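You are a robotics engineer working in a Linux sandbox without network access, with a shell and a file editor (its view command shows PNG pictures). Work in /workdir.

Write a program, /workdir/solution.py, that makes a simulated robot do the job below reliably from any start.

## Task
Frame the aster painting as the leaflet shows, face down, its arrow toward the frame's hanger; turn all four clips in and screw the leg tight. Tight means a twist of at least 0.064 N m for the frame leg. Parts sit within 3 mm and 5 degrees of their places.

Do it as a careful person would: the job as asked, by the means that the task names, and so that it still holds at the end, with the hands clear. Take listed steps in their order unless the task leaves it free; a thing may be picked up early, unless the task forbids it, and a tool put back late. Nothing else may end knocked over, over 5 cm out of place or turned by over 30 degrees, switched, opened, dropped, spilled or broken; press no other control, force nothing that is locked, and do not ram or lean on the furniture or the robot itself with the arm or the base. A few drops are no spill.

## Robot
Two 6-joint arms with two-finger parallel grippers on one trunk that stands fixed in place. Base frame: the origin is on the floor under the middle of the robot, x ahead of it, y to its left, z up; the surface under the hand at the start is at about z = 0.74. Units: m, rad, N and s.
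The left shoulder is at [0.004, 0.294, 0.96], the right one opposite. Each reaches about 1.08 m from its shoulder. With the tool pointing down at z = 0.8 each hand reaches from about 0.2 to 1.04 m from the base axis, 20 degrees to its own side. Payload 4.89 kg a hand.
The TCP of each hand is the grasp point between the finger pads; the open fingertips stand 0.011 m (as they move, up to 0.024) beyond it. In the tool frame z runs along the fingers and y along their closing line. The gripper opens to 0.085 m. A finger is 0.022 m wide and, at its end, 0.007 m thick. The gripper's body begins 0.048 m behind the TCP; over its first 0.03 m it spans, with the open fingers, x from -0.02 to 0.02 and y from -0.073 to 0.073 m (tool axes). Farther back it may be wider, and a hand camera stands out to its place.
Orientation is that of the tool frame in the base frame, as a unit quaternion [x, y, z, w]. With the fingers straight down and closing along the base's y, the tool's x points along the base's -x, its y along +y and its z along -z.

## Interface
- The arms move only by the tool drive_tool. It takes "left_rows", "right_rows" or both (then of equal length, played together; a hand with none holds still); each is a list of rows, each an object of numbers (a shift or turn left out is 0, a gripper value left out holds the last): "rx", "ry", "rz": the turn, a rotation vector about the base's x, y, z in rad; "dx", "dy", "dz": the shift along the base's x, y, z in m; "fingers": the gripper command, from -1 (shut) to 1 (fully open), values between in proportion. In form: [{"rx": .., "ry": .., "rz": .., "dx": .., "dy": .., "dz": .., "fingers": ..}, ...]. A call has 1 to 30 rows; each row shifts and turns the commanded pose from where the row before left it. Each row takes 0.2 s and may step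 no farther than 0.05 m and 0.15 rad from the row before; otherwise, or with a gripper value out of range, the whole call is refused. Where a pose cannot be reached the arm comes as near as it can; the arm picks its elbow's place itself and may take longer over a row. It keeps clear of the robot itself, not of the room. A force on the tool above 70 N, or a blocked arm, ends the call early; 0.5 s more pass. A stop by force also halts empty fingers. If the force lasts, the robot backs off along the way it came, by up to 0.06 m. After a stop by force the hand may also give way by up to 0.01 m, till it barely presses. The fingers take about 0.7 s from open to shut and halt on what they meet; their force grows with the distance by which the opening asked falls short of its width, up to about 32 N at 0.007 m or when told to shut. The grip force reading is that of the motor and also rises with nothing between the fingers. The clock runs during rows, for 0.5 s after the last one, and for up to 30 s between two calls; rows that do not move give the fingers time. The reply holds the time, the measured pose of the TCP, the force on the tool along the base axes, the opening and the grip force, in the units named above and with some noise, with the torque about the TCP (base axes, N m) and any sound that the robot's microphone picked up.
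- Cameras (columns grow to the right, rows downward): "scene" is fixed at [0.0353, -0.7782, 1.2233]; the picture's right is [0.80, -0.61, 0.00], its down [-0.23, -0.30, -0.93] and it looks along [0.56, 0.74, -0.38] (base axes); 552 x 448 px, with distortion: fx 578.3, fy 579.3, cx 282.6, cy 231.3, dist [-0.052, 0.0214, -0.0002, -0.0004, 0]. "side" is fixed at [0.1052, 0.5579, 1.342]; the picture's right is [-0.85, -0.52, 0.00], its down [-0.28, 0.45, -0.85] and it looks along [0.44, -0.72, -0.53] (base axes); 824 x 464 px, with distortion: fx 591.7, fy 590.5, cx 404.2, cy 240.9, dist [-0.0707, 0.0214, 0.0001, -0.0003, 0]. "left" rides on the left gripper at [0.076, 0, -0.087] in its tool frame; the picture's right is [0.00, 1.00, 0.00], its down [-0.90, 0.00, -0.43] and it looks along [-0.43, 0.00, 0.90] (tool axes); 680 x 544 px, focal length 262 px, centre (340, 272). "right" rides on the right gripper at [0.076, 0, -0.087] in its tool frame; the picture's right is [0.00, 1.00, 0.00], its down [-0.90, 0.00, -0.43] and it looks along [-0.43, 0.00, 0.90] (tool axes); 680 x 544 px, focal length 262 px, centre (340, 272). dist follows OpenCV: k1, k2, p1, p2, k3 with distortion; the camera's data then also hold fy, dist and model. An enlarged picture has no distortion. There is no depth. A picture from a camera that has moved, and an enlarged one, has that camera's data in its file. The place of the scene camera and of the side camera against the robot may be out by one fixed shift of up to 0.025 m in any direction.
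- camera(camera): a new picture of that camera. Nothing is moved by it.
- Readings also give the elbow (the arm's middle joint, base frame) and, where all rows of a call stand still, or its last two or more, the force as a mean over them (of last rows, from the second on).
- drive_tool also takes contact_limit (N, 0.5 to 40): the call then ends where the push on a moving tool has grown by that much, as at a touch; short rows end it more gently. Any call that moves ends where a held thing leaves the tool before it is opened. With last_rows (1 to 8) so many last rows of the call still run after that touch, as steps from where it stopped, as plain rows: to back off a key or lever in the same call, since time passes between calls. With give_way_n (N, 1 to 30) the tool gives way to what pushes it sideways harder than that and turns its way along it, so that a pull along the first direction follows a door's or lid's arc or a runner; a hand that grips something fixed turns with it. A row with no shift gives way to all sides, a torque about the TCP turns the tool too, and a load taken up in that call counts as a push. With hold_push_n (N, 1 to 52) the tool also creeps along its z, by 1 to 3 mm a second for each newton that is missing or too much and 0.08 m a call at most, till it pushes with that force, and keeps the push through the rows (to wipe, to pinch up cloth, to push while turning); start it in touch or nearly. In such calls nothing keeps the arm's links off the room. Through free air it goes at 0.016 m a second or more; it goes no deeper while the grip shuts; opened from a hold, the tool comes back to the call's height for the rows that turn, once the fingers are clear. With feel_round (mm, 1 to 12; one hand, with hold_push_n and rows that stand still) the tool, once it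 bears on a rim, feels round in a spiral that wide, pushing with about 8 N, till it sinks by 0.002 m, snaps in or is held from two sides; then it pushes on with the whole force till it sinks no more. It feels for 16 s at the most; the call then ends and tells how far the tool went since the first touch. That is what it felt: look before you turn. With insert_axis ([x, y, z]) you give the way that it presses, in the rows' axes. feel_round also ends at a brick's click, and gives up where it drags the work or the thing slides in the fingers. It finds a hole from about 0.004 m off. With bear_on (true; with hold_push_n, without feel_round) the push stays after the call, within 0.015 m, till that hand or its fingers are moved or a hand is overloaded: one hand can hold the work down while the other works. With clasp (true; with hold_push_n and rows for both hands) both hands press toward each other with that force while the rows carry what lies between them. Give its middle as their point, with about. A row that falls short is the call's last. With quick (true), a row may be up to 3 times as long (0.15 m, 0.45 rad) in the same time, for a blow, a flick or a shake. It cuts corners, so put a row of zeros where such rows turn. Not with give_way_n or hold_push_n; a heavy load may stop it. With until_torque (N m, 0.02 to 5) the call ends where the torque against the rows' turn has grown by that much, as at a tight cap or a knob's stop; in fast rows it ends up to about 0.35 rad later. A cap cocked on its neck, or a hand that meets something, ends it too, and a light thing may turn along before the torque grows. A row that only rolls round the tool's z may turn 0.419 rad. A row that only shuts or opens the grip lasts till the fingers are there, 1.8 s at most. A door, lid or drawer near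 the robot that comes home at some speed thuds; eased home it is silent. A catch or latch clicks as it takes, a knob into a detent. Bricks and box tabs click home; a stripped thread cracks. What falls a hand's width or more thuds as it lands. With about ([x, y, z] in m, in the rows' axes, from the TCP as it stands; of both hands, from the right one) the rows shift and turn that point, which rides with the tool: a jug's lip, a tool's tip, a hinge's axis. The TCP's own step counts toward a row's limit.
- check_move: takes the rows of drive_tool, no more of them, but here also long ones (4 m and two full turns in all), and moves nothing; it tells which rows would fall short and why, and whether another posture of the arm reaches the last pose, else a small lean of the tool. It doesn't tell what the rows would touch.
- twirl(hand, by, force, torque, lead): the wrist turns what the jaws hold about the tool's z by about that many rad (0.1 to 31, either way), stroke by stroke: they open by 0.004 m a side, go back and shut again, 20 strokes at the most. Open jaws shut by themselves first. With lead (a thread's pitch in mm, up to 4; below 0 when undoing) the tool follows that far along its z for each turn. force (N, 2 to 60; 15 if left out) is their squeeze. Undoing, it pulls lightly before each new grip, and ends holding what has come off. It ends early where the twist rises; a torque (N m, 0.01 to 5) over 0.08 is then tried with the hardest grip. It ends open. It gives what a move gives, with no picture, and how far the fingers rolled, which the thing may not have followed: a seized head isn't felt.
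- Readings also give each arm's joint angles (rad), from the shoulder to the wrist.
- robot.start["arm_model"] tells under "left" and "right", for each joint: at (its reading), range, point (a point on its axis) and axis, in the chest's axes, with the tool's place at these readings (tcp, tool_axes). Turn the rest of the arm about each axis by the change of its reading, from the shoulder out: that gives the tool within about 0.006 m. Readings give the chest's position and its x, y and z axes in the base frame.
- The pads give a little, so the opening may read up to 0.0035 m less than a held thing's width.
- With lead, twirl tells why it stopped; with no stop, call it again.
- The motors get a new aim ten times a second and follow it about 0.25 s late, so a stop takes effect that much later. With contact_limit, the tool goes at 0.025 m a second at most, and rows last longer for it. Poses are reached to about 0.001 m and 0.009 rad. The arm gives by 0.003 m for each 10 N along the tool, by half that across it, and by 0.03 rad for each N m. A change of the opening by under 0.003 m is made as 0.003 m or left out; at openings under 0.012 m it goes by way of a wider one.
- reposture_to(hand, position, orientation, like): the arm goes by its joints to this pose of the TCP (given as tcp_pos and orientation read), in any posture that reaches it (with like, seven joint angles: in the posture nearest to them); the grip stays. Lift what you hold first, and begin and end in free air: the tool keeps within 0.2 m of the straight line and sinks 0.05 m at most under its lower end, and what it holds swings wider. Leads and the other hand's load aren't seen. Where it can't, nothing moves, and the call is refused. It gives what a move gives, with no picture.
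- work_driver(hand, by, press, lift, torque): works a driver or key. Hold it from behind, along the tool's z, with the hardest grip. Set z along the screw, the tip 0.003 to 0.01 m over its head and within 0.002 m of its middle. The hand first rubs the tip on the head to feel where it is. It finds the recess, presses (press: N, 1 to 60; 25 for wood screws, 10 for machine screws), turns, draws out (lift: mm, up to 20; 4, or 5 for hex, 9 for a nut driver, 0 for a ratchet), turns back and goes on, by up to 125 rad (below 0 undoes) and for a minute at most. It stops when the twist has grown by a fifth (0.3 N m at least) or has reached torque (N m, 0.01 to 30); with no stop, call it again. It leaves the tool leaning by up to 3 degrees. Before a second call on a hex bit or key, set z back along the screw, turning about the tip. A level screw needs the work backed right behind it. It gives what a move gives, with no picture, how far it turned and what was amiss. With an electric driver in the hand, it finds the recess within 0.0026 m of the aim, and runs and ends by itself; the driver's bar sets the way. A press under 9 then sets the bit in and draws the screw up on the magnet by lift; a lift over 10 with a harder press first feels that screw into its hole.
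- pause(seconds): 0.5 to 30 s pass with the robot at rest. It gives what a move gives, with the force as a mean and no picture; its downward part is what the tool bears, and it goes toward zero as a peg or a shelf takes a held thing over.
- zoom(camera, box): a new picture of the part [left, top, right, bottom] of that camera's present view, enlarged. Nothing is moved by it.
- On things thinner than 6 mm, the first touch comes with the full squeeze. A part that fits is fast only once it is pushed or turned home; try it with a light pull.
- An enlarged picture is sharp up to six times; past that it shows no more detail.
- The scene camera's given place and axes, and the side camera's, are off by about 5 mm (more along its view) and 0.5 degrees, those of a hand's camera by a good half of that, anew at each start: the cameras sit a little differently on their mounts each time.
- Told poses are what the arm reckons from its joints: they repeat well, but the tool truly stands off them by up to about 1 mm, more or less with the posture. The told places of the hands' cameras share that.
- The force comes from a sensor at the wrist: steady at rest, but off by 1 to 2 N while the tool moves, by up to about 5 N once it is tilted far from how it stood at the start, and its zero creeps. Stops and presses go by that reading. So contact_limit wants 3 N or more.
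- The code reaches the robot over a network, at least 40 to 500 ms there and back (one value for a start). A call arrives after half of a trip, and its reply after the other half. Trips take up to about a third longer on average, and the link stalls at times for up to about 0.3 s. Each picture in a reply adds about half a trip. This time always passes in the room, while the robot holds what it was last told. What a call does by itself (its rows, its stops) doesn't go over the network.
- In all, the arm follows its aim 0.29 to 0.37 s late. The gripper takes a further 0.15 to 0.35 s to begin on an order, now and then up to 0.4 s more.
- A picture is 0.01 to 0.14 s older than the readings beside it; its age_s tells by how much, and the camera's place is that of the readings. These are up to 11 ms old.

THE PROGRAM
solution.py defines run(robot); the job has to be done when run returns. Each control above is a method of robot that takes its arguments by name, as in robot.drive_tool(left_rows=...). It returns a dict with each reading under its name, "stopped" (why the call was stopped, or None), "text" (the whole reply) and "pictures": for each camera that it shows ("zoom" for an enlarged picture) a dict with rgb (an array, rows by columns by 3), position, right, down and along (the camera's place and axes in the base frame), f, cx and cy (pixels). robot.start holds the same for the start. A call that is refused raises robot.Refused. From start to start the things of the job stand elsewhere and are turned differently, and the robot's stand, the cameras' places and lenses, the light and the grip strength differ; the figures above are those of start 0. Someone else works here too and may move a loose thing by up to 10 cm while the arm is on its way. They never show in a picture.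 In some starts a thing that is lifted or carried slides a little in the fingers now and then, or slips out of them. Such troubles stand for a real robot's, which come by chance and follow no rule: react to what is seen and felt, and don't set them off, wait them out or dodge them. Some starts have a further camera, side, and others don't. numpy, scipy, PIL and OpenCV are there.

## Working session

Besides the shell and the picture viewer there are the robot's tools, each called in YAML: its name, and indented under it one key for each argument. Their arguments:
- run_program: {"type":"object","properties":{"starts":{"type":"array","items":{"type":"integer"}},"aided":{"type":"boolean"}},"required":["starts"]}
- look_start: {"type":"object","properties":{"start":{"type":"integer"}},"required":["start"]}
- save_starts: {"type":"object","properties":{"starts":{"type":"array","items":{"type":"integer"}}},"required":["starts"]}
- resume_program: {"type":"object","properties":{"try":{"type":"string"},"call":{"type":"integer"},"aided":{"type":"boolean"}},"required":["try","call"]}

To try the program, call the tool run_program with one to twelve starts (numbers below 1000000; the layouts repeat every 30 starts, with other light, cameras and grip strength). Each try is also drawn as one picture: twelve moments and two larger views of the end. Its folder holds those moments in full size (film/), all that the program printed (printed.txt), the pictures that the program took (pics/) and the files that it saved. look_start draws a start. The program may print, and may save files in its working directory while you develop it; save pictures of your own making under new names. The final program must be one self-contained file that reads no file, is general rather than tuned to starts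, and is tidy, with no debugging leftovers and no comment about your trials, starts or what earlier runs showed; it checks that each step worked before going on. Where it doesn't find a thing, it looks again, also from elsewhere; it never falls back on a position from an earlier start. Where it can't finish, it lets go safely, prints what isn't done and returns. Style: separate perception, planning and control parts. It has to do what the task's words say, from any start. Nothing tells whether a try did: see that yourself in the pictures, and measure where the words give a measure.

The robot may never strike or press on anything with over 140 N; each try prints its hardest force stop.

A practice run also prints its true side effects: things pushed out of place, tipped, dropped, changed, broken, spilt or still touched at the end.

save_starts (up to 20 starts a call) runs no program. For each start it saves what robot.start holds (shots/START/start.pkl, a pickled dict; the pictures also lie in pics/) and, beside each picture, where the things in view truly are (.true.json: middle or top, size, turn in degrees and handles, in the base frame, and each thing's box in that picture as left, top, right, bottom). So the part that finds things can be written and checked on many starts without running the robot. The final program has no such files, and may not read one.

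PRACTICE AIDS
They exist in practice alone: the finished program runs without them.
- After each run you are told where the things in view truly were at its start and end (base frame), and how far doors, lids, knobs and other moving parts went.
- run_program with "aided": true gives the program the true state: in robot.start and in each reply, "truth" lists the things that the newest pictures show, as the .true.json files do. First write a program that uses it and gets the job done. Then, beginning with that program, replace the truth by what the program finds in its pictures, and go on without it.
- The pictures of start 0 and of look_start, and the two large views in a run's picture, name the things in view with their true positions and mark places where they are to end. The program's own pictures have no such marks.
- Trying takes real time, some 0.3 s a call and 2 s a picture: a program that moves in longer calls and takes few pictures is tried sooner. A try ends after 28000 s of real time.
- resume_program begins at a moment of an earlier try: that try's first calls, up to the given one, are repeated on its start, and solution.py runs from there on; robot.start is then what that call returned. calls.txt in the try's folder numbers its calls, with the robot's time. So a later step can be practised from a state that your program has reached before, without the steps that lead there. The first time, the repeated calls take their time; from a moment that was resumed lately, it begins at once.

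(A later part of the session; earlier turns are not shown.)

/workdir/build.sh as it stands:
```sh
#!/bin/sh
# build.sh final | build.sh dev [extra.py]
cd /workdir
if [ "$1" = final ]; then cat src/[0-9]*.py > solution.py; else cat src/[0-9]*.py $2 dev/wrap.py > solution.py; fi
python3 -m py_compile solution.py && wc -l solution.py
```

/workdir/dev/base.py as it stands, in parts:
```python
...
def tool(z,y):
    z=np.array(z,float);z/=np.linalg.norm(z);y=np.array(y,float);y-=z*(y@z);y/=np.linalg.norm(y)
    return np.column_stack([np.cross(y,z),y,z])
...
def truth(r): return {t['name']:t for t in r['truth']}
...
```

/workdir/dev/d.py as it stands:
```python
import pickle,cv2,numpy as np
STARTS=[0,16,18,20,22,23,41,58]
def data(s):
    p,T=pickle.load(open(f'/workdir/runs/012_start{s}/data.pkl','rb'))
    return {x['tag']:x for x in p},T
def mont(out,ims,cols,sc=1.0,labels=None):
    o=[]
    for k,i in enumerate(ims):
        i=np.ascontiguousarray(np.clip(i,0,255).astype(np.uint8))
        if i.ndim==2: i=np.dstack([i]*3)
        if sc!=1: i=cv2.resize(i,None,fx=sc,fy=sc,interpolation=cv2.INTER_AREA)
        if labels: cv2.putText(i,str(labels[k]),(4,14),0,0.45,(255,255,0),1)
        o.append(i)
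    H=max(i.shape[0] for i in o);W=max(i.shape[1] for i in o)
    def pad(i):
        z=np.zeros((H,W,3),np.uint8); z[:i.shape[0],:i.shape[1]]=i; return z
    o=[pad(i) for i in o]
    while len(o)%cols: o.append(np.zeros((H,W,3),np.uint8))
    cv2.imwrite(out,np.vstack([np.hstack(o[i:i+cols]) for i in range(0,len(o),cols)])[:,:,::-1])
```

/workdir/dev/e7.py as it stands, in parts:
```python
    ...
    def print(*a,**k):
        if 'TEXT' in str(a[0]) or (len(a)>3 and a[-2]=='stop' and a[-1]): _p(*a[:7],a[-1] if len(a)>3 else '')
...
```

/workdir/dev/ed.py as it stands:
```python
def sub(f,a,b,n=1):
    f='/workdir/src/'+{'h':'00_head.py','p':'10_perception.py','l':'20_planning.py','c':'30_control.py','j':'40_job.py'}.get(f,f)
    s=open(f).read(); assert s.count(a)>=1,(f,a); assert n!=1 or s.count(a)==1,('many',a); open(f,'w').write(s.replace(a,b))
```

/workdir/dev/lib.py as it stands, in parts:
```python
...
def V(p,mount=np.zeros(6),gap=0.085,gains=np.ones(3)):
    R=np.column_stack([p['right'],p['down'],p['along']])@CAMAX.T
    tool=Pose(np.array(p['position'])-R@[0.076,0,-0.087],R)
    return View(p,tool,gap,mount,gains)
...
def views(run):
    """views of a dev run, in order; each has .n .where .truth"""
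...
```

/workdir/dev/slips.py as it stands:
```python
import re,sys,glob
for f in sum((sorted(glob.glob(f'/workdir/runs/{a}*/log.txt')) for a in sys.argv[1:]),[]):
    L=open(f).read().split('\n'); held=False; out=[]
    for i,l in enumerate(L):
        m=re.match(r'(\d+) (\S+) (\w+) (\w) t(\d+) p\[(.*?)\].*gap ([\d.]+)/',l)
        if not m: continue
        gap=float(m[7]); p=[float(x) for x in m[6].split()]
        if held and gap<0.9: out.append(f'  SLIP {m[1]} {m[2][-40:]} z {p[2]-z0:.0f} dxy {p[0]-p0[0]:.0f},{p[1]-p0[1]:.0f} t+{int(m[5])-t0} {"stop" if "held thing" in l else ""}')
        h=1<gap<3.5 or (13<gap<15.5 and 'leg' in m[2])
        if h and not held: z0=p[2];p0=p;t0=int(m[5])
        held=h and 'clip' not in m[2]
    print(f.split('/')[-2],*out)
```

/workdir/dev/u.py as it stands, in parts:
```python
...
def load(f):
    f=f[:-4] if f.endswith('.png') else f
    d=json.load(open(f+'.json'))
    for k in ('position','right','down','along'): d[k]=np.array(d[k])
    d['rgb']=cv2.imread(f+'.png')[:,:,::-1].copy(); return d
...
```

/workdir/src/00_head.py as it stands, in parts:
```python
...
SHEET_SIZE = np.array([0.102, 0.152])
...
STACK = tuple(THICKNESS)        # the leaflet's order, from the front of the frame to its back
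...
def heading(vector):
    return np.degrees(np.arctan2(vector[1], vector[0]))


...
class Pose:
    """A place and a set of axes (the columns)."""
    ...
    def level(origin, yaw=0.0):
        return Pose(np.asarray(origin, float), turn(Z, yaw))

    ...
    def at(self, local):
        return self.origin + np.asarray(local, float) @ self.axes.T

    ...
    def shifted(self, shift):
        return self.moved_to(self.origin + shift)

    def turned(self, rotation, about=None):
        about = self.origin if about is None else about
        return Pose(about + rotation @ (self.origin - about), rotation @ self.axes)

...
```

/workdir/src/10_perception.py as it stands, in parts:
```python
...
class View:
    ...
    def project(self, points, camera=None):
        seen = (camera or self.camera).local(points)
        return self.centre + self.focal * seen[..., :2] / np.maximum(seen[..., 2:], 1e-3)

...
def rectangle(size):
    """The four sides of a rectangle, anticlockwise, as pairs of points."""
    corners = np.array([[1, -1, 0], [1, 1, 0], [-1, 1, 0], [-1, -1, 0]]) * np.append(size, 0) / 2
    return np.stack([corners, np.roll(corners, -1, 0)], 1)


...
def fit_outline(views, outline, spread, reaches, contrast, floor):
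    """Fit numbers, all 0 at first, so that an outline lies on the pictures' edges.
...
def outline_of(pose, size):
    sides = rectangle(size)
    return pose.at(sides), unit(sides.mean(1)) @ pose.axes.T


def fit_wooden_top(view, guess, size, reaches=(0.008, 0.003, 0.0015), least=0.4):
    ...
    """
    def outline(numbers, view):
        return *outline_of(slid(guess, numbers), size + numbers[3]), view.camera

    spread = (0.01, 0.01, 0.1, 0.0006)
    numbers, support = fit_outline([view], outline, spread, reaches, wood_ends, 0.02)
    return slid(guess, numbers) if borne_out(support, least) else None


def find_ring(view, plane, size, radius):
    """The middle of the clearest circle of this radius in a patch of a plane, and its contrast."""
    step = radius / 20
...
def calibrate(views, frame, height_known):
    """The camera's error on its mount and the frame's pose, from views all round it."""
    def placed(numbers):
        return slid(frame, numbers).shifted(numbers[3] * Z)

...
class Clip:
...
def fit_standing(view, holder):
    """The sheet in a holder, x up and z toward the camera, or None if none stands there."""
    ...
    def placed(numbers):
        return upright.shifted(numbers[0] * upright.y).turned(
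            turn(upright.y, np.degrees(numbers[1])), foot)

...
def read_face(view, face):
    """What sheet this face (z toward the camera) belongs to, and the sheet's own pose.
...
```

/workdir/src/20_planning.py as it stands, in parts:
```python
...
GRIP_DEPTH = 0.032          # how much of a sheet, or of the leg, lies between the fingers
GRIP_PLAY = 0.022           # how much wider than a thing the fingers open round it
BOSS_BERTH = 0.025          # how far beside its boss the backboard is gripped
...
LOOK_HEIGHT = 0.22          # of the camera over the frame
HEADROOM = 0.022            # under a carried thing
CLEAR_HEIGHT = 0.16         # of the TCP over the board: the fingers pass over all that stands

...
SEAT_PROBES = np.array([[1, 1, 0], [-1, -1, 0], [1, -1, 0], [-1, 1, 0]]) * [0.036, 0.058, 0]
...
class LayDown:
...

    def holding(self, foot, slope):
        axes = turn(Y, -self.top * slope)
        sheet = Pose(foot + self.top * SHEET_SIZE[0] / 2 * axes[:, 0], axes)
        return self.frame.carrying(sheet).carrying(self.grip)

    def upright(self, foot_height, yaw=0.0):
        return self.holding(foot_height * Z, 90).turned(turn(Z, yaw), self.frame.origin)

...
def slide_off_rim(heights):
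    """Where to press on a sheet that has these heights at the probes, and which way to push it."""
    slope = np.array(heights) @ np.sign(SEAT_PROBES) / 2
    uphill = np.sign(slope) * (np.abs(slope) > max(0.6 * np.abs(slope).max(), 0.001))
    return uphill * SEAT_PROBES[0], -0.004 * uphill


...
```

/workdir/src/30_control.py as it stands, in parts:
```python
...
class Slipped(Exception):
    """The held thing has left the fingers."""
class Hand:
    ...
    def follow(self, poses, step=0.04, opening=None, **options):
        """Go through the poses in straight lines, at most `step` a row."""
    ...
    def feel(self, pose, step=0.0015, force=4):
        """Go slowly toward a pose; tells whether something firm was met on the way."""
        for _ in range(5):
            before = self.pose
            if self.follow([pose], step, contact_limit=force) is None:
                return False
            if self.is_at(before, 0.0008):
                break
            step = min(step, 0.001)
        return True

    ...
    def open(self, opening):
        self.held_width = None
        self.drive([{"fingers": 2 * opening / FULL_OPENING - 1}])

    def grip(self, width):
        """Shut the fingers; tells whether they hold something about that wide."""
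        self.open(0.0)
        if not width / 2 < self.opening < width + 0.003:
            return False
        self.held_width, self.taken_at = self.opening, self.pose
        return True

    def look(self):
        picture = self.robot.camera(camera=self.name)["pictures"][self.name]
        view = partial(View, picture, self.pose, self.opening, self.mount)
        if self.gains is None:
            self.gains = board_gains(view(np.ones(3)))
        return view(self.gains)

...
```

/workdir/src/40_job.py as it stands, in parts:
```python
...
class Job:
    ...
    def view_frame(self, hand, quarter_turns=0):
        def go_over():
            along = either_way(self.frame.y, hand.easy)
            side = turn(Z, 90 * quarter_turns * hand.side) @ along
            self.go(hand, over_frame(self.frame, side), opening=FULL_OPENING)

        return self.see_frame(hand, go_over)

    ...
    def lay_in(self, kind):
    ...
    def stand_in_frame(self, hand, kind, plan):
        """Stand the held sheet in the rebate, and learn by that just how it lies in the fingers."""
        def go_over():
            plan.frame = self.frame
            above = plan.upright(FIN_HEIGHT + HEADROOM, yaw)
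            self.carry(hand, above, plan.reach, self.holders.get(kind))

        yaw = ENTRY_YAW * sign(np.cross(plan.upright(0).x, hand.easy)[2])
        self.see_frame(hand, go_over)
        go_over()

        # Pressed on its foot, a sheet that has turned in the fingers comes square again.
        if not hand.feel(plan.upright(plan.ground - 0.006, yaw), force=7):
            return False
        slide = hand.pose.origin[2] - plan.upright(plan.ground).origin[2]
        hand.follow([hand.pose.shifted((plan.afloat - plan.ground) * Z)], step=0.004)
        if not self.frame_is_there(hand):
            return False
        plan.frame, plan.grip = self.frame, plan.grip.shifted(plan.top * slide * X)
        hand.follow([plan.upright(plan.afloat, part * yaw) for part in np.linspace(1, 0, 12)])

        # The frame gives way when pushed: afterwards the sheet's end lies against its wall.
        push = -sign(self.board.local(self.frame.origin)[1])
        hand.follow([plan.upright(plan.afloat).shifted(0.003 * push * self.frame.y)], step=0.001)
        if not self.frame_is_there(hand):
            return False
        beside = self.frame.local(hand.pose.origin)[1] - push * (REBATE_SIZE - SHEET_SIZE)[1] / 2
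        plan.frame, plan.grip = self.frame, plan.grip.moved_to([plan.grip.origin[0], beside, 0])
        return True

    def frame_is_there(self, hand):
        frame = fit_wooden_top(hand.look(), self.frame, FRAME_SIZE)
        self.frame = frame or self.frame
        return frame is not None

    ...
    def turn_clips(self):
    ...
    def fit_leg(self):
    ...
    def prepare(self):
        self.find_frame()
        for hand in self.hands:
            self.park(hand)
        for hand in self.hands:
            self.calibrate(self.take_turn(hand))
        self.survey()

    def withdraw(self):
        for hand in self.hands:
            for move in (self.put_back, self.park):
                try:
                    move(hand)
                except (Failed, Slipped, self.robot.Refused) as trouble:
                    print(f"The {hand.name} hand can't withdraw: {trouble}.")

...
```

resume_program:
  try: "033_start479"
  call: 75
  aided: true

```text
start 479: the program ran to its end; ended at 167 s after 1 calls; force stops 0; side effects: frame glass is still touched; picture: runs/037_start479/film.png
truly, at the start (base frame, m): acrylic pane middle [0.295, -0.175, 0.799], turned -90.0 degrees; window mount middle [0.43, 0.305, 0.799], turned -90.0 degrees; aster painting middle [0.43, -0.175, 0.799], turned -90.0 degrees; frame backboard middle [0.291, 0.305, 0.799], turned -90.0 degrees; frame leg middle [0.26, -0.005, 0.788], turned -90.0 degrees; right turn clip middle [0.398, -0.018, 0.767], turned to 0.0 degrees (shut 0.0, open 90.0); picture frame leaflet middle [0.656, 0.12, 0.873], turned -84.0 degrees; light switch rocker middle [0.986, 0.4, 1.143], turned to 7.0 degrees (shut -7.0, open 7.0); near turn clip middle [0.342, 0.017, 0.767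], turned to 0.0 degrees (shut 0.0, open 90.0); far turn clip middle [0.458, 0.097, 0.767], turned to 0.0 degrees (shut 0.0, open 90.0); picture frame middle [0.4, 0.065, 0.757], turned -90.0 degrees; picture frame drawing board middle [0.37, 0.065, 0.75], turned -90.0 degrees; left turn clip middle [0.402, 0.148, 0.767], turned to 0.0 degrees (shut 0.0, open 90.0)
truly, at the end (base frame, m): acrylic pane middle [0.41, 0.064, 0.801], turned -90.0 degrees; window mount middle [0.43, 0.305, 0.799], turned -90.0 degrees; aster painting middle [0.43, -0.175, 0.799], turned -90.0 degrees; frame backboard middle [0.29, 0.305, 0.799], turned -90.0 degrees; frame leg middle [0.26, -0.005, 0.788], turned -90.0 degrees; picture frame middle [0.4, 0.064, 0.757], turned -90.0 degrees; near turn clip middle [0.342, 0.015, 0.767], turned to 0.0 degrees (shut 0.0, open 90.0); picture frame drawing board middle [0.37, 0.065, 0.75], turned -90.0 degrees; far turn clip middle [0.458, 0.095, 0.767], turned to 0.0 degrees (shut 0.0, open 90.0); right turn clip middle [0.398, -0.019, 0.767], turned to 0.0 degrees (shut 0.0, open 90.0); left turn clip middle [0.403, 0.147, 0.767], turned to 0.0 degrees (shut 0.0, open 90.0); picture frame leaflet middle [0.656, 0.12, 0.873], turned -84.0 degrees
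truly, parts that move: right turn clip turns from 0 (shut) to 90 (open) degrees: 0 at the start, 0 to 0 on the way, 0 at the end; light switch rocker turns from -7 (shut) to 7 (open) degrees: 7 at the start, 7 to 7 on the way, 7 at the end; near turn clip turns from 0 (shut) to 90 (open) degrees: 0 at the start, 0 to 0 on the way, 0 at the end; far turn clip turns from 0 (shut) to 90 (open) degrees: 0 at the start, 0 to 0 on the way, 0 at the end; left turn clip turns from 0 (shut) to 90 (open) degrees: 0 at the start, 0 to 0 on the way, 0 at the end
time_s: 166.6
right_tcp_pos: [0.3879, 0.0633, 0.8698]
right_orientation: [-0.681, 0.684, -0.185, 0.187]
right_contact_force: [-0.9, -0.3, -1.6]
right_mean force: [-0.8, -0.2, -1.5]
right_moment: [0.05, -0.19, 0.06]
right_finger_gap: 0.0199
right_grasp_force: 0.0
right_joint angles: [0.911, 0.408, 0.0, 2.059, 2.813, 1.983, -0.728]
right joints allow a turn about the tool's z of: [3.665, -2.269]
acrylic pane [0.41, 0.064, 0.801] -90.0 67 [0.754, 0.849]
picture frame [0.4, 0.064, 0.757] -90.0 0 [0.748, 0.765]
```

resume_program:
  try: "033_start479"
  call: 66
  aided: true

```text
start 479: the program ran to its end; ended at 147 s after 1 calls; force stops 0; side effects: frame glass is still touched; picture: runs/038_start479/film.png
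truly, at the start (base frame, m): acrylic pane middle [0.295, -0.175, 0.799], turned -90.0 degrees; window mount middle [0.43, 0.305, 0.799], turned -90.0 degrees; aster painting middle [0.43, -0.175, 0.799], turned -90.0 degrees; frame backboard middle [0.291, 0.305, 0.799], turned -90.0 degrees; frame leg middle [0.26, -0.005, 0.788], turned -90.0 degrees; right turn clip middle [0.398, -0.018, 0.767], turned to 0.0 degrees (shut 0.0, open 90.0); picture frame leaflet middle [0.656, 0.12, 0.873], turned -84.0 degrees; light switch rocker middle [0.986, 0.4, 1.143], turned to 7.0 degrees (shut -7.0, open 7.0); near turn clip middle [0.342, 0.017, 0.767], turned to 0.0 degrees (shut 0.0, open 90.0); far turn clip middle [0.458, 0.097, 0.767], turned to 0.0 degrees (shut 0.0, open 90.0); picture frame middle [0.4, 0.065, 0.757], turned -90.0 degrees; picture frame drawing board middle [0.37, 0.065, 0.75], turned -90.0 degrees; left turn clip middle [0.402, 0.148, 0.767], turned to 0.0 degrees (shut 0.0, open 90.0)
truly, at the end (base frame, m): acrylic pane middle [0.4, 0.066, 0.82], turned -122.0 degrees; window mount middle [0.43, 0.305, 0.799], turned -90.0 degrees; aster painting middle [0.43, -0.175, 0.799], turned -90.0 degrees; frame backboard middle [0.29, 0.305, 0.799], turned -90.0 degrees; frame leg middle [0.26, -0.005, 0.788], turned -90.0 degrees; picture frame middle [0.4, 0.065, 0.757], turned -90.0 degrees; far turn clip middle [0.458, 0.097, 0.767], turned to 0.0 degrees (shut 0.0, open 90.0); near turn clip middle [0.342, 0.017, 0.767], turned to 0.0 degrees (shut 0.0, open 90.0); left turn clip middle [0.403, 0.148, 0.767], turned to 0.0 degrees (shut 0.0, open 90.0); right turn clip middle [0.398, -0.018, 0.767], turned to 0.0 degrees (shut 0.0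, open 90.0); picture frame drawing board middle [0.37, 0.065, 0.75], turned -90.0 degrees; picture frame leaflet middle [0.656, 0.12, 0.873], turned -84.0 degrees
truly, parts that move: right turn clip turns from 0 (shut) to 90 (open) degrees: 0 at the start, 0 to 0 on the way, 0 at the end; light switch rocker turns from -7 (shut) to 7 (open) degrees: 7 at the start, 7 to 7 on the way, 7 at the end; near turn clip turns from 0 (shut) to 90 (open) degrees: 0 at the start, 0 to 0 on the way, 0 at the end; far turn clip turns from 0 (shut) to 90 (open) degrees: 0 at the start, 0 to 0 on the way, 0 at the end; left turn clip turns from 0 (shut) to 90 (open) degrees: 0 at the start, 0 to 0 on the way, 0 at the end
time_s: 146.3
right_tcp_pos: [0.4006, 0.0644, 0.8925]
right_orientation: [-0.484, 0.875, -0.001, -0.004]
right_contact_force: [-0.6, -0.7, -0.9]
right_mean force: [-0.5, -0.62, -0.67]
right_moment: [0.07, -0.1, 0.0]
right_finger_gap: 0.0021
right_grasp_force: 14.1
right_joint angles: [0.73, 0.372, 0.0, 1.796, 2.162, 1.571, -0.281]
right joints allow a turn about the tool's z of: [3.316, -2.793]
acrylic pane [0.401, 0.066, 0.82] -122.0 91 [0.768, 0.871]
picture frame [0.4, 0.065, 0.757] -90.0 0 [0.748, 0.765]
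```

```bash
cd /workdir
python3 dev/slips.py 013 014 015 016 017 018 019 022 024 025 | grep SLIP; cd dev; cat > slides2.py <<'E'
from lib import *
import sys
tot=0
for r in sum((sorted(glob.glob(f'/workdir/runs/{a}_*')) for a in sys.argv[1:]),[]):
    zs=[]
    for f in sorted(glob.glob(r+'/pics/*.json')):
        if 'true' in f or '/000' in f: continue
        j=json.load(open(f))
        if 'position' not in j: continue
        j['rgb']=np.zeros((4,4,3),np.uint8); v=V(j); z=v.tool.origin[2]*1e3; h=abs(abs(heading(v.tool.x))-90)
        if 25<h<40 and z<889 and z>800: zs.append(z)
    tot+=1
    d=[z-n for z,n in zip(zs,(851.3,852.5,853.5,855))]
    if len(zs)!=4 or max(np.abs(d))>4: print(os.path.basename(r),np.round(d,0),len(zs))
print(tot)
E
python3 slides2.py 017 018 019 022 023 024 025 026 027 033 034
```

```text
016_start26   SLIP 93 <lambda>>lay_in>take_sheet z 20 dxy -0,0 t+2 stop
017_start25 [3. 4. 5. 5.] 4
017_start26 [3. 3. 5. 5.] 4
017_start27 [3. 3. 4. 4.] 4
017_start28 [4. 3. 5. 5.] 4
018_start101 [3. 4. 5. 4.] 4
018_start102 [4. 3. 5. 5.] 4
018_start103 [3. 3. 9. 5.] 4
018_start104 [21.  2. 13.  5.] 4
018_start105 [4.] 1
018_start106 [3. 4. 6. 5.] 4
018_start107 [] 0
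018_start108 [] 0
018_start109 [4. 3. 4. 5.] 4
018_start110 [4. 4. 5. 5.] 4
018_start111 [3. 4. 6. 5.] 4
018_start112 [3. 4. 5. 5.] 4
019_start115 [ 6.  2. -1. -1.] 4
019_start118 [ 6.  6. -0. -1.] 4
023_start205 [] 0
023_start206 [-0. -2.  6. -2.] 4
025_start213 [ 8.  5. -0. -1.] 4
025_start220 [ 5. -1.  1. -2.] 4
025_start223 [-0. 18.  3. -1.] 4
027_start320 [ 5. -2. -0. -1.] 4
033_start414 [-0. -1. 18. -1.] 4
033_start441 [-0.] 1
033_start479 [29.] 1
033_start497 [-1.  4. -0. -2.] 4
034_start441 [ 3. -1.  7. -1.] 4
034_start479 [-0. 16.  9. -1.] 4
92
```

```bash
cd /workdir/dev && cat > t31.py <<'E'
from lib import *
import lib
L={l.n:l for l in views('034_start441')}
ims=[]
_f=fit_outline
def fo(*a):
    r=_f(*a); print('   ',r[0]*1e3,r[1]); return r
for n,h in ((92,[.430,.2557,.7609]),(94,[.430,.2557,.7609]),(124,[.4304,.2554,.7609])):
    v=L[n](); H=Pose.level(h); print(n)
    lib.fit_outline=fo
    f=lib.fit_standing(v,H)
    im=v.raw.copy()
    for a,b in v.project(f.at(rectangle(SHEET_SIZE))): cv2.line(im,tuple(a.astype(int).tolist()),tuple(b.astype(int).tolist()),(255,0,0),1)
    c=v.project(f.origin).astype(int); x0=max(c[0]-150,0); y0=max(c[1]-130,0); ims.append(im[y0:y0+260,x0:x0+300])
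mont('/workdir/tmp/a.png',ims,3,1.5)
E
python3 t31.py
```

```text
92
    [0.87 8.03] [1. 1. 0.]
    [-8.9   8.11] [0.95 0.85 0.25]
    [7.99 9.16] [0.95 0.   0.8 ]
    [1.1  8.14] [0.95 0.8  0.25]
    [-2.    9.16] [0.95 0.   0.8 ]
94
    [-1.27  6.13] [1. 0. 1.]
    [-7.31  6.84] [1.   0.7  0.25]
    [-7.55  6.76] [1. 1. 0.]
    [2.69 6.86] [1.   0.7  0.25]
    [-1.88  7.08] [1.   0.25 0.75]
124
    [1.42 3.4 ] [1. 1. 0.]
    [8.44 3.97] [1. 0. 1.]
    [8.14 3.89] [0.95 0.05 0.7 ]
    [1.66 4.01] [0.95 0.8  0.05]
    [-1.86  3.9 ] [0.95 0.05 0.7 ]
```

View /workdir/tmp/a.png

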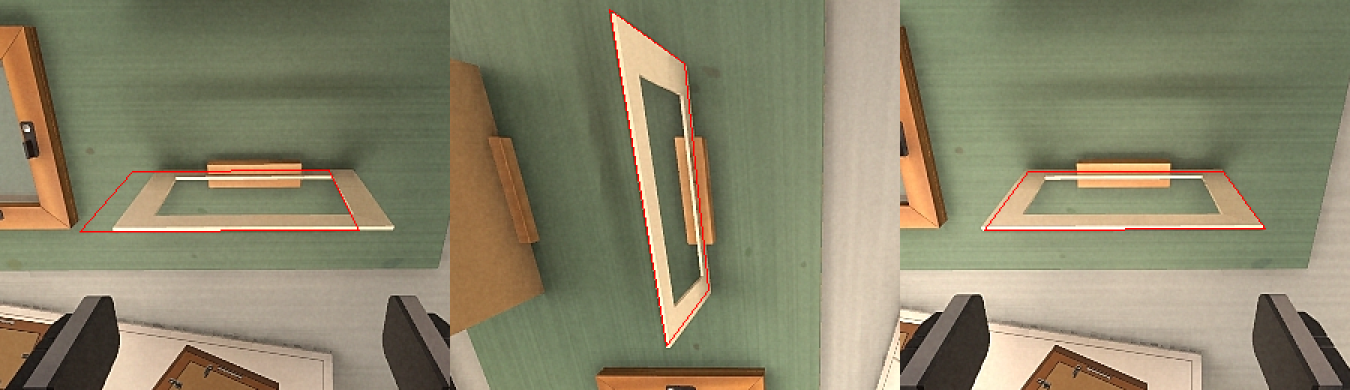

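```bash
cd /workdir/dev && cat > t32.py <<'E'
from lib import *
import sys, multiprocessing as mp
N={'pane':'acrylic pane','mount':'window mount','painting':'aster painting','backboard':'frame backboard'}
def job(run):
    out=[]
    import lib
    for l in views(run):
        if not l.where.endswith('inspect'): continue
        v=l(); best=None
        for k,n in N.items():
            t=l.truth.get(n)
            if t and t['centre'][2]>0.79:
                d=np.linalg.norm(np.array(t['centre'][:2])-v.camera.origin[:2]-[0.06,0])
                if d<0.11 and (best is None or d<best[0]): best=d,k,np.array(t['centre'])
        if not best: continue
        _,k,c=best; H=Pose.level([c[0]+(0.004 if k=='backboard' else 0),c[1],0.7605])
        sup=[]; _f=lib.fit_outline
        def fo(*a):
            r=_f(*a); sup.append((np.nansum(r[1]),r[0])); return r
        lib.fit_outline=fo; f=lib.fit_standing(v,H); lib.fit_outline=_f
        ys=[s+r[0] for s,(_,r) in zip((0,-.01,.01,-.02,.02),sup)]; b=int(np.argmax([s for s,_ in sup]))
        rival=max([s for (s,_),y in zip(sup,ys) if abs(y-ys[b])>0.006],default=0)
        out.append((run,l.n,k,None if f is None else (f.origin[1]-c[1])*1e3,sup[b][0],rival,f and read_face(v,f)[0]))
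    return out
runs=[os.path.basename(r) for a in('024','025','034') for r in sorted(glob.glob(f'/workdir/runs/{a}_*'))]
with mp.Pool(6) as p: R=sum(p.map(job,runs),[])
for k in N:
    r=[x for x in R if x[2]==k]; e=np.array([x[3] for x in r if x[3] is not None])
    print(k,len(r),'none',len(r)-len(e),'err p50/max',np.median(abs(e)).round(1),abs(e).max().round(1),'support min/med',np.min([x[4] for x in r]).round(2),np.median([x[4] for x in r]).round(2),'margin min',np.min([x[4]-x[5] for x in r]).round(2),'misread',[(x[0],x[1]) for x in r if x[6]!=k])
E
nproc; python3 t32.py; python3 - <<'E'
import sys; sys.path.insert(0,'/workdir/dev')
from ed import sub
sub('p','''    def outline(numbers, view):
        sides, outward = outline_of(placed(numbers), SHEET_SIZE)
        return sides[[0, 1, 3]], outward[[0, 1, 3]], view.camera

    fits = [fit_outline([view], lambda numbers, view: outline(numbers + [shift, 0], view),
                        (0.01, 0.03), (0.006, 0.003, 0.002), colour_changes, 0.015) + (shift,)
            for shift in (0.0, -0.01, 0.01, -0.02, 0.02)]
    numbers, support, shift = max(fits, key=lambda fit: np.nansum(fit[1]))
    return placed(numbers + [shift, 0]) if np.nansum(support) > 1.3 else None
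''','''    def fit_from(shift):
        def outline(numbers, view):
            sides, outward = outline_of(placed(numbers, shift), SHEET_SIZE + [0, numbers[2]])
            return sides[[0, 1, 3]], outward[[0, 1, 3]], view.camera

        numbers, support = fit_outline([view], outline, (0.01, 0.03, 0.002), (0.006, 0.003, 0.002),
                                       colour_changes, 0.015)
        return np.nansum(support), placed(numbers, shift)

    support, sheet = max(map(fit_from, (0.0, -0.01, 0.01, -0.02, 0.02)), key=lambda fit: fit[0])
    return sheet if support > 1.3 else None
''')
sub('p','''    def placed(numbers):
        return upright.shifted(numbers[0] * upright.y).turned(''','''    def placed(numbers, shift):
        return upright.shifted((shift + numbers[0]) * upright.y).turned(''')
E
python3 t32.py
```

```text
2
pane 36 none 0 err p50/max 0.7 2.0 support min/med 1.8 2.15 margin min 0.65 misread []
mount 38 none 0 err p50/max 1.3 18.1 support min/med 2.0 2.0 margin min 0.0 misread [('034_start441', 48), ('034_start441', 92)]
painting 38 none 0 err p50/max 1.3 3.1 support min/med 2.0 2.0 margin min 0.45 misread []
backboard 37 none 0 err p50/max 0.3 1.2 support min/med 2.15 2.9 margin min 1.1 misread []
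pane 36 none 0 err p50/max 0.7 2.0 support min/med 1.8 2.22 margin min 0.7 misread []
mount 38 none 0 err p50/max 0.3 1.4 support min/med 2.9 3.0 margin min 0.95 misread []
painting 38 none 0 err p50/max 0.8 2.3 support min/med 3.0 3.0 margin min 0.8 misread []
backboard 37 none 0 err p50/max 0.3 1.3 support min/med 2.5 2.9 margin min 1.2 misread []
```

```bash
cd /workdir && cat > tmp/e3.py <<'E'
import sys; sys.path.insert(0,'/workdir/dev')
from ed import sub
sub('l','''HEADROOM = 0.022            # under a carried thing
''','''HEADROOM = GRIP_DEPTH       # under a carried thing: it may slide that far and still be held
''')
sub('l','''GRIP_PLAY = 0.022 ''','''LEAST_DEPTH = 0.020         # a sheet that has slid out further is gripped anew
GRIP_PLAY = 0.022 ''')
sub('l','''    return uphill * SEAT_PROBES[0], -0.004 * uphill
''','''    return uphill * SEAT_PROBES[0], -max(0.004, 0.6 * max(heights)) * uphill
''')
sub('c','''    def look(self):''','''    def grip_deeper(self, by):
        """Let a standing sheet lean between the fingers, and take it again further down."""
        width, taken_at = self.held_width, self.taken_at
        self.open(width + 0.012)
        self.follow([self.pose.shifted(by * self.pose.z)], step=0.005)
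        if not self.grip(width):
            raise Slipped("the sheet is not between the fingers")
        self.taken_at = taken_at

    def look(self):''')
sub('j','''        if not hand.feel(plan.upright(plan.ground - 0.006, yaw), force=7):
            return False
        slide = hand.pose.origin[2] - plan.upright(plan.ground).origin[2]
        hand.follow([hand.pose.shifted((plan.afloat - plan.ground) * Z)], step=0.004)
        if not self.frame_is_there(hand):
            return False
        plan.frame, plan.grip = self.frame, plan.grip.shifted(plan.top * slide * X)
        hand.follow([plan.upright(plan.afloat, part * yaw) for part in np.linspace(1, 0, 12)])
''','''        stands = hand.feel(plan.upright(plan.ground - 0.006, yaw), force=7)
        if not (stands and self.frame_is_there(hand)):
            return False
        plan.frame = self.frame
        plan.slide(hand.pose.origin[2] - plan.upright(plan.ground).origin[2])
        if plan.depth < LEAST_DEPTH:
            hand.grip_deeper(GRIP_DEPTH - plan.depth)
            plan.slide(plan.depth - GRIP_DEPTH)
        hand.follow([hand.pose.shifted((plan.afloat - plan.ground) * Z)], step=0.004)
        hand.follow([plan.upright(plan.afloat, part * yaw) for part in np.linspace(1, 0, 12)])
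''')
sub('l','''    def holding(self, foot, slope):''','''    def slide(self, by):
        """Take note that the sheet has slid this far out of the fingers."""
        self.grip = self.grip.shifted(self.top * by * X)

    def holding(self, foot, slope):''')
sub('j','''        for _ in range(5):
            self.view_frame(hand)''','''        for _ in range(7):
            self.view_frame(hand)''')
E
python3 tmp/e3.py && cat > dev/x_shallow.py <<'E'

def dev_run(robot):
    job = Job(robot)
    job.prepare()
    pick = job.pick
    short = iter([0.028, 0.024, 0.027, 0.026, 0.024])
    job.pick = lambda hand, pose, width: pick(hand, pose.shifted(next(short) * Z), width)
    for kind in STACK: job.lay_in(kind)
    job.turn_clips(); job.fit_leg(); job.withdraw(); print('done')
E
./build.sh dev dev/x_shallow.py
```

```text
1467 solution.py
```

run_program:
  starts: [479,441]
  aided: true

```text
start 479: the program ran to its end; ended at 495 s after 219 calls; force stops 0; side effects: none; picture: runs/039_start479/film.png
truly, at the start (base frame, m): acrylic pane middle [0.295, -0.175, 0.799], turned -90.0 degrees; window mount middle [0.43, 0.305, 0.799], turned -90.0 degrees; aster painting middle [0.43, -0.175, 0.799], turned -90.0 degrees; frame backboard middle [0.291, 0.305, 0.799], turned -90.0 degrees; frame leg middle [0.26, -0.005, 0.788], turned -90.0 degrees; right turn clip middle [0.398, -0.018, 0.767], turned to 0.0 degrees (shut 0.0, open 90.0); picture frame leaflet middle [0.656, 0.12, 0.873], turned -84.0 degrees; light switch rocker middle [0.986, 0.4, 1.143], turned to 7.0 degrees (shut -7.0, open 7.0); near turn clip middle [0.342, 0.017, 0.767], turned to 0.0 degrees (shut 0.0, open 90.0); far turn clip middle [0.458, 0.097, 0.767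], turned to 0.0 degrees (shut 0.0, open 90.0); picture frame middle [0.4, 0.065, 0.757], turned -90.0 degrees; picture frame drawing board middle [0.37, 0.065, 0.75], turned -90.0 degrees; left turn clip middle [0.402, 0.148, 0.767], turned to 0.0 degrees (shut 0.0, open 90.0)
truly, at the end (base frame, m): acrylic pane middle [0.401, 0.063, 0.755], turned -90.0 degrees; window mount middle [0.368, 0.075, 0.766], turned -57.0 degrees; aster painting middle [0.43, -0.175, 0.799], turned -90.0 degrees; frame backboard middle [0.29, 0.305, 0.799], turned -90.0 degrees; frame leg middle [0.26, -0.005, 0.788], turned -90.0 degrees; right turn clip middle [0.398, -0.02, 0.767], turned to 0.0 degrees (shut 0.0, open 90.0); near turn clip middle [0.342, 0.014, 0.767], turned to 0.0 degrees (shut 0.0, open 90.0); picture frame middle [0.4, 0.063, 0.757], turned -90.0 degrees; picture frame drawing board middle [0.37, 0.065, 0.75], turned -90.0 degrees; far turn clip middle [0.458, 0.094, 0.767], turned to 0.0 degrees (shut 0.0, open 90.0); left turn clip middle [0.403, 0.146, 0.767], turned to 0.0 degrees (shut 0.0, open 90.0); picture frame leaflet middle [0.656, 0.12, 0.873], turned -84.0 degrees
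truly, parts that move: right turn clip turns from 0 (shut) to 90 (open) degrees: 0 at the start, 0 to 0 on the way, 0 at the end; light switch rocker turns from -7 (shut) to 7 (open) degrees: 7 at the start, 7 to 7 on the way, 7 at the end; near turn clip turns from 0 (shut) to 90 (open) degrees: 0 at the start, 0 to 0 on the way, 0 at the end; far turn clip turns from 0 (shut) to 90 (open) degrees: 0 at the start, 0 to 0 on the way, 0 at the end; left turn clip turns from 0 (shut) to 90 (open) degrees: 0 at the start, 0 to 0 on the way, 0 at the end
The pane has slipped.
The mount has slipped.
Traceback (most recent call last):
  File "solution.py", line 1464, in run
    (dev_run if 'dev_run' in globals() else _run)(_Robot(robot))
    ~~~~~~~~~~~~~~~~~~~~~~~~~~~~~~~~~~~~~~~~~~~~~^^^^^^^^^^^^^^^
  File "solution.py", line 1403, in dev_run
    for kind in STACK: job.lay_in(kind)
                       ~~~~~~~~~~^^^^^^
  File "solution.py", line 1169, in lay_in
    raise Failed(f"the {kind} can't be brought into the frame")
<run_path>.Failed: the mount can't be brought into the frame

start 441: the program ran to its end; ended at 688 s after 287 calls; force stops 0; side effects: none; picture: runs/039_start441/film.png
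truly, at the start (base frame, m): acrylic pane middle [0.295, -0.225, 0.799], turned -90.0 degrees; window mount middle [0.43, 0.255, 0.799], turned -90.0 degrees; aster painting middle [0.43, -0.225, 0.799], turned -90.0 degrees; frame backboard middle [0.291, 0.255, 0.799], turned -90.0 degrees; frame leg middle [0.26, -0.055, 0.788], turned -90.0 degrees; picture frame leaflet middle [0.674, 0.105, 0.873], turned -101.0 degrees; left turn clip middle [0.402, 0.098, 0.767], turned to 0.0 degrees (shut 0.0, open 90.0); far turn clip middle [0.458, 0.047, 0.767], turned to 0.0 degrees (shut 0.0, open 90.0); picture frame middle [0.4, 0.015, 0.757], turned -90.0 degrees; picture frame drawing board middle [0.37, 0.015, 0.75], turned -90.0 degrees
truly, at the end (base frame, m): acrylic pane middle [0.399, 0.015, 0.755], turned -90.0 degrees; window mount middle [0.398, 0.016, 0.757], turned -90.0 degrees; aster painting middle [0.398, 0.015, 0.759], turned -90.0 degrees; frame backboard middle [0.399, 0.015, 0.764], turned -90.0 degrees; frame leg middle [0.425, 0.015, 0.797], turned -81.0 degrees; far turn clip middle [0.446, 0.058, 0.767], turned to 90.1 degrees (shut 0.0, open 90.0); picture frame middle [0.398, 0.016, 0.757], turned -90.0 degrees; right turn clip middle [0.406, -0.057, 0.767], turned to 90.1 degrees (shut 0.0, open 90.0); left turn clip middle [0.39, 0.088, 0.767], turned to 90.0 degrees (shut 0.0, open 90.0); near turn clip middle [0.351, -0.022, 0.767], turned to 90.2 degrees (shut 0.0, open 90.0); picture frame drawing board middle [0.37, 0.015, 0.75], turned -90.0 degrees; picture frame leaflet middle [0.674, 0.105, 0.873], turned -101.0 degrees
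truly, parts that move: left turn clip turns from 0 (shut) to 90 (open) degrees: 0 at the start, 0 to 90 on the way, 90 at the end; far turn clip turns from 0 (shut) to 90 (open) degrees: 0 at the start, 0 to 90.1 on the way, 90.1 at the end; near turn clip turns from 0 (shut) to 90 (open) degrees: 0 at the start, 0 to 90.2 on the way, 90.2 at the end; right turn clip turns from 0 (shut) to 90 (open) degrees: 0 at the start, 0 to 90.2 on the way, 90.1 at the end
Traceback (most recent call last):
  File "solution.py", line 1464, in run
    (dev_run if 'dev_run' in globals() else _run)(_Robot(robot))
    ~~~~~~~~~~~~~~~~~~~~~~~~~~~~~~~~~~~~~~~~~~~~~^^^^^^^^^^^^^^^
  File "solution.py", line 1404, in dev_run
    job.turn_clips(); job.fit_leg(); job.withdraw(); print('done')
                      ~~~~~~~~~~~^^
  File "solution.py", line 1311, in fit_leg
    return self.tighten(hand, self.frame.at(boss)[2])
           ~~~~~~~~~~~~^^^^^^^^^^^^^^^^^^^^^^^^^^^^^^
  File "solution.py", line 1358, in tighten
    raise Failed("the leg doesn't get tight")
<run_path>.Failed: the leg doesn't get tight
```

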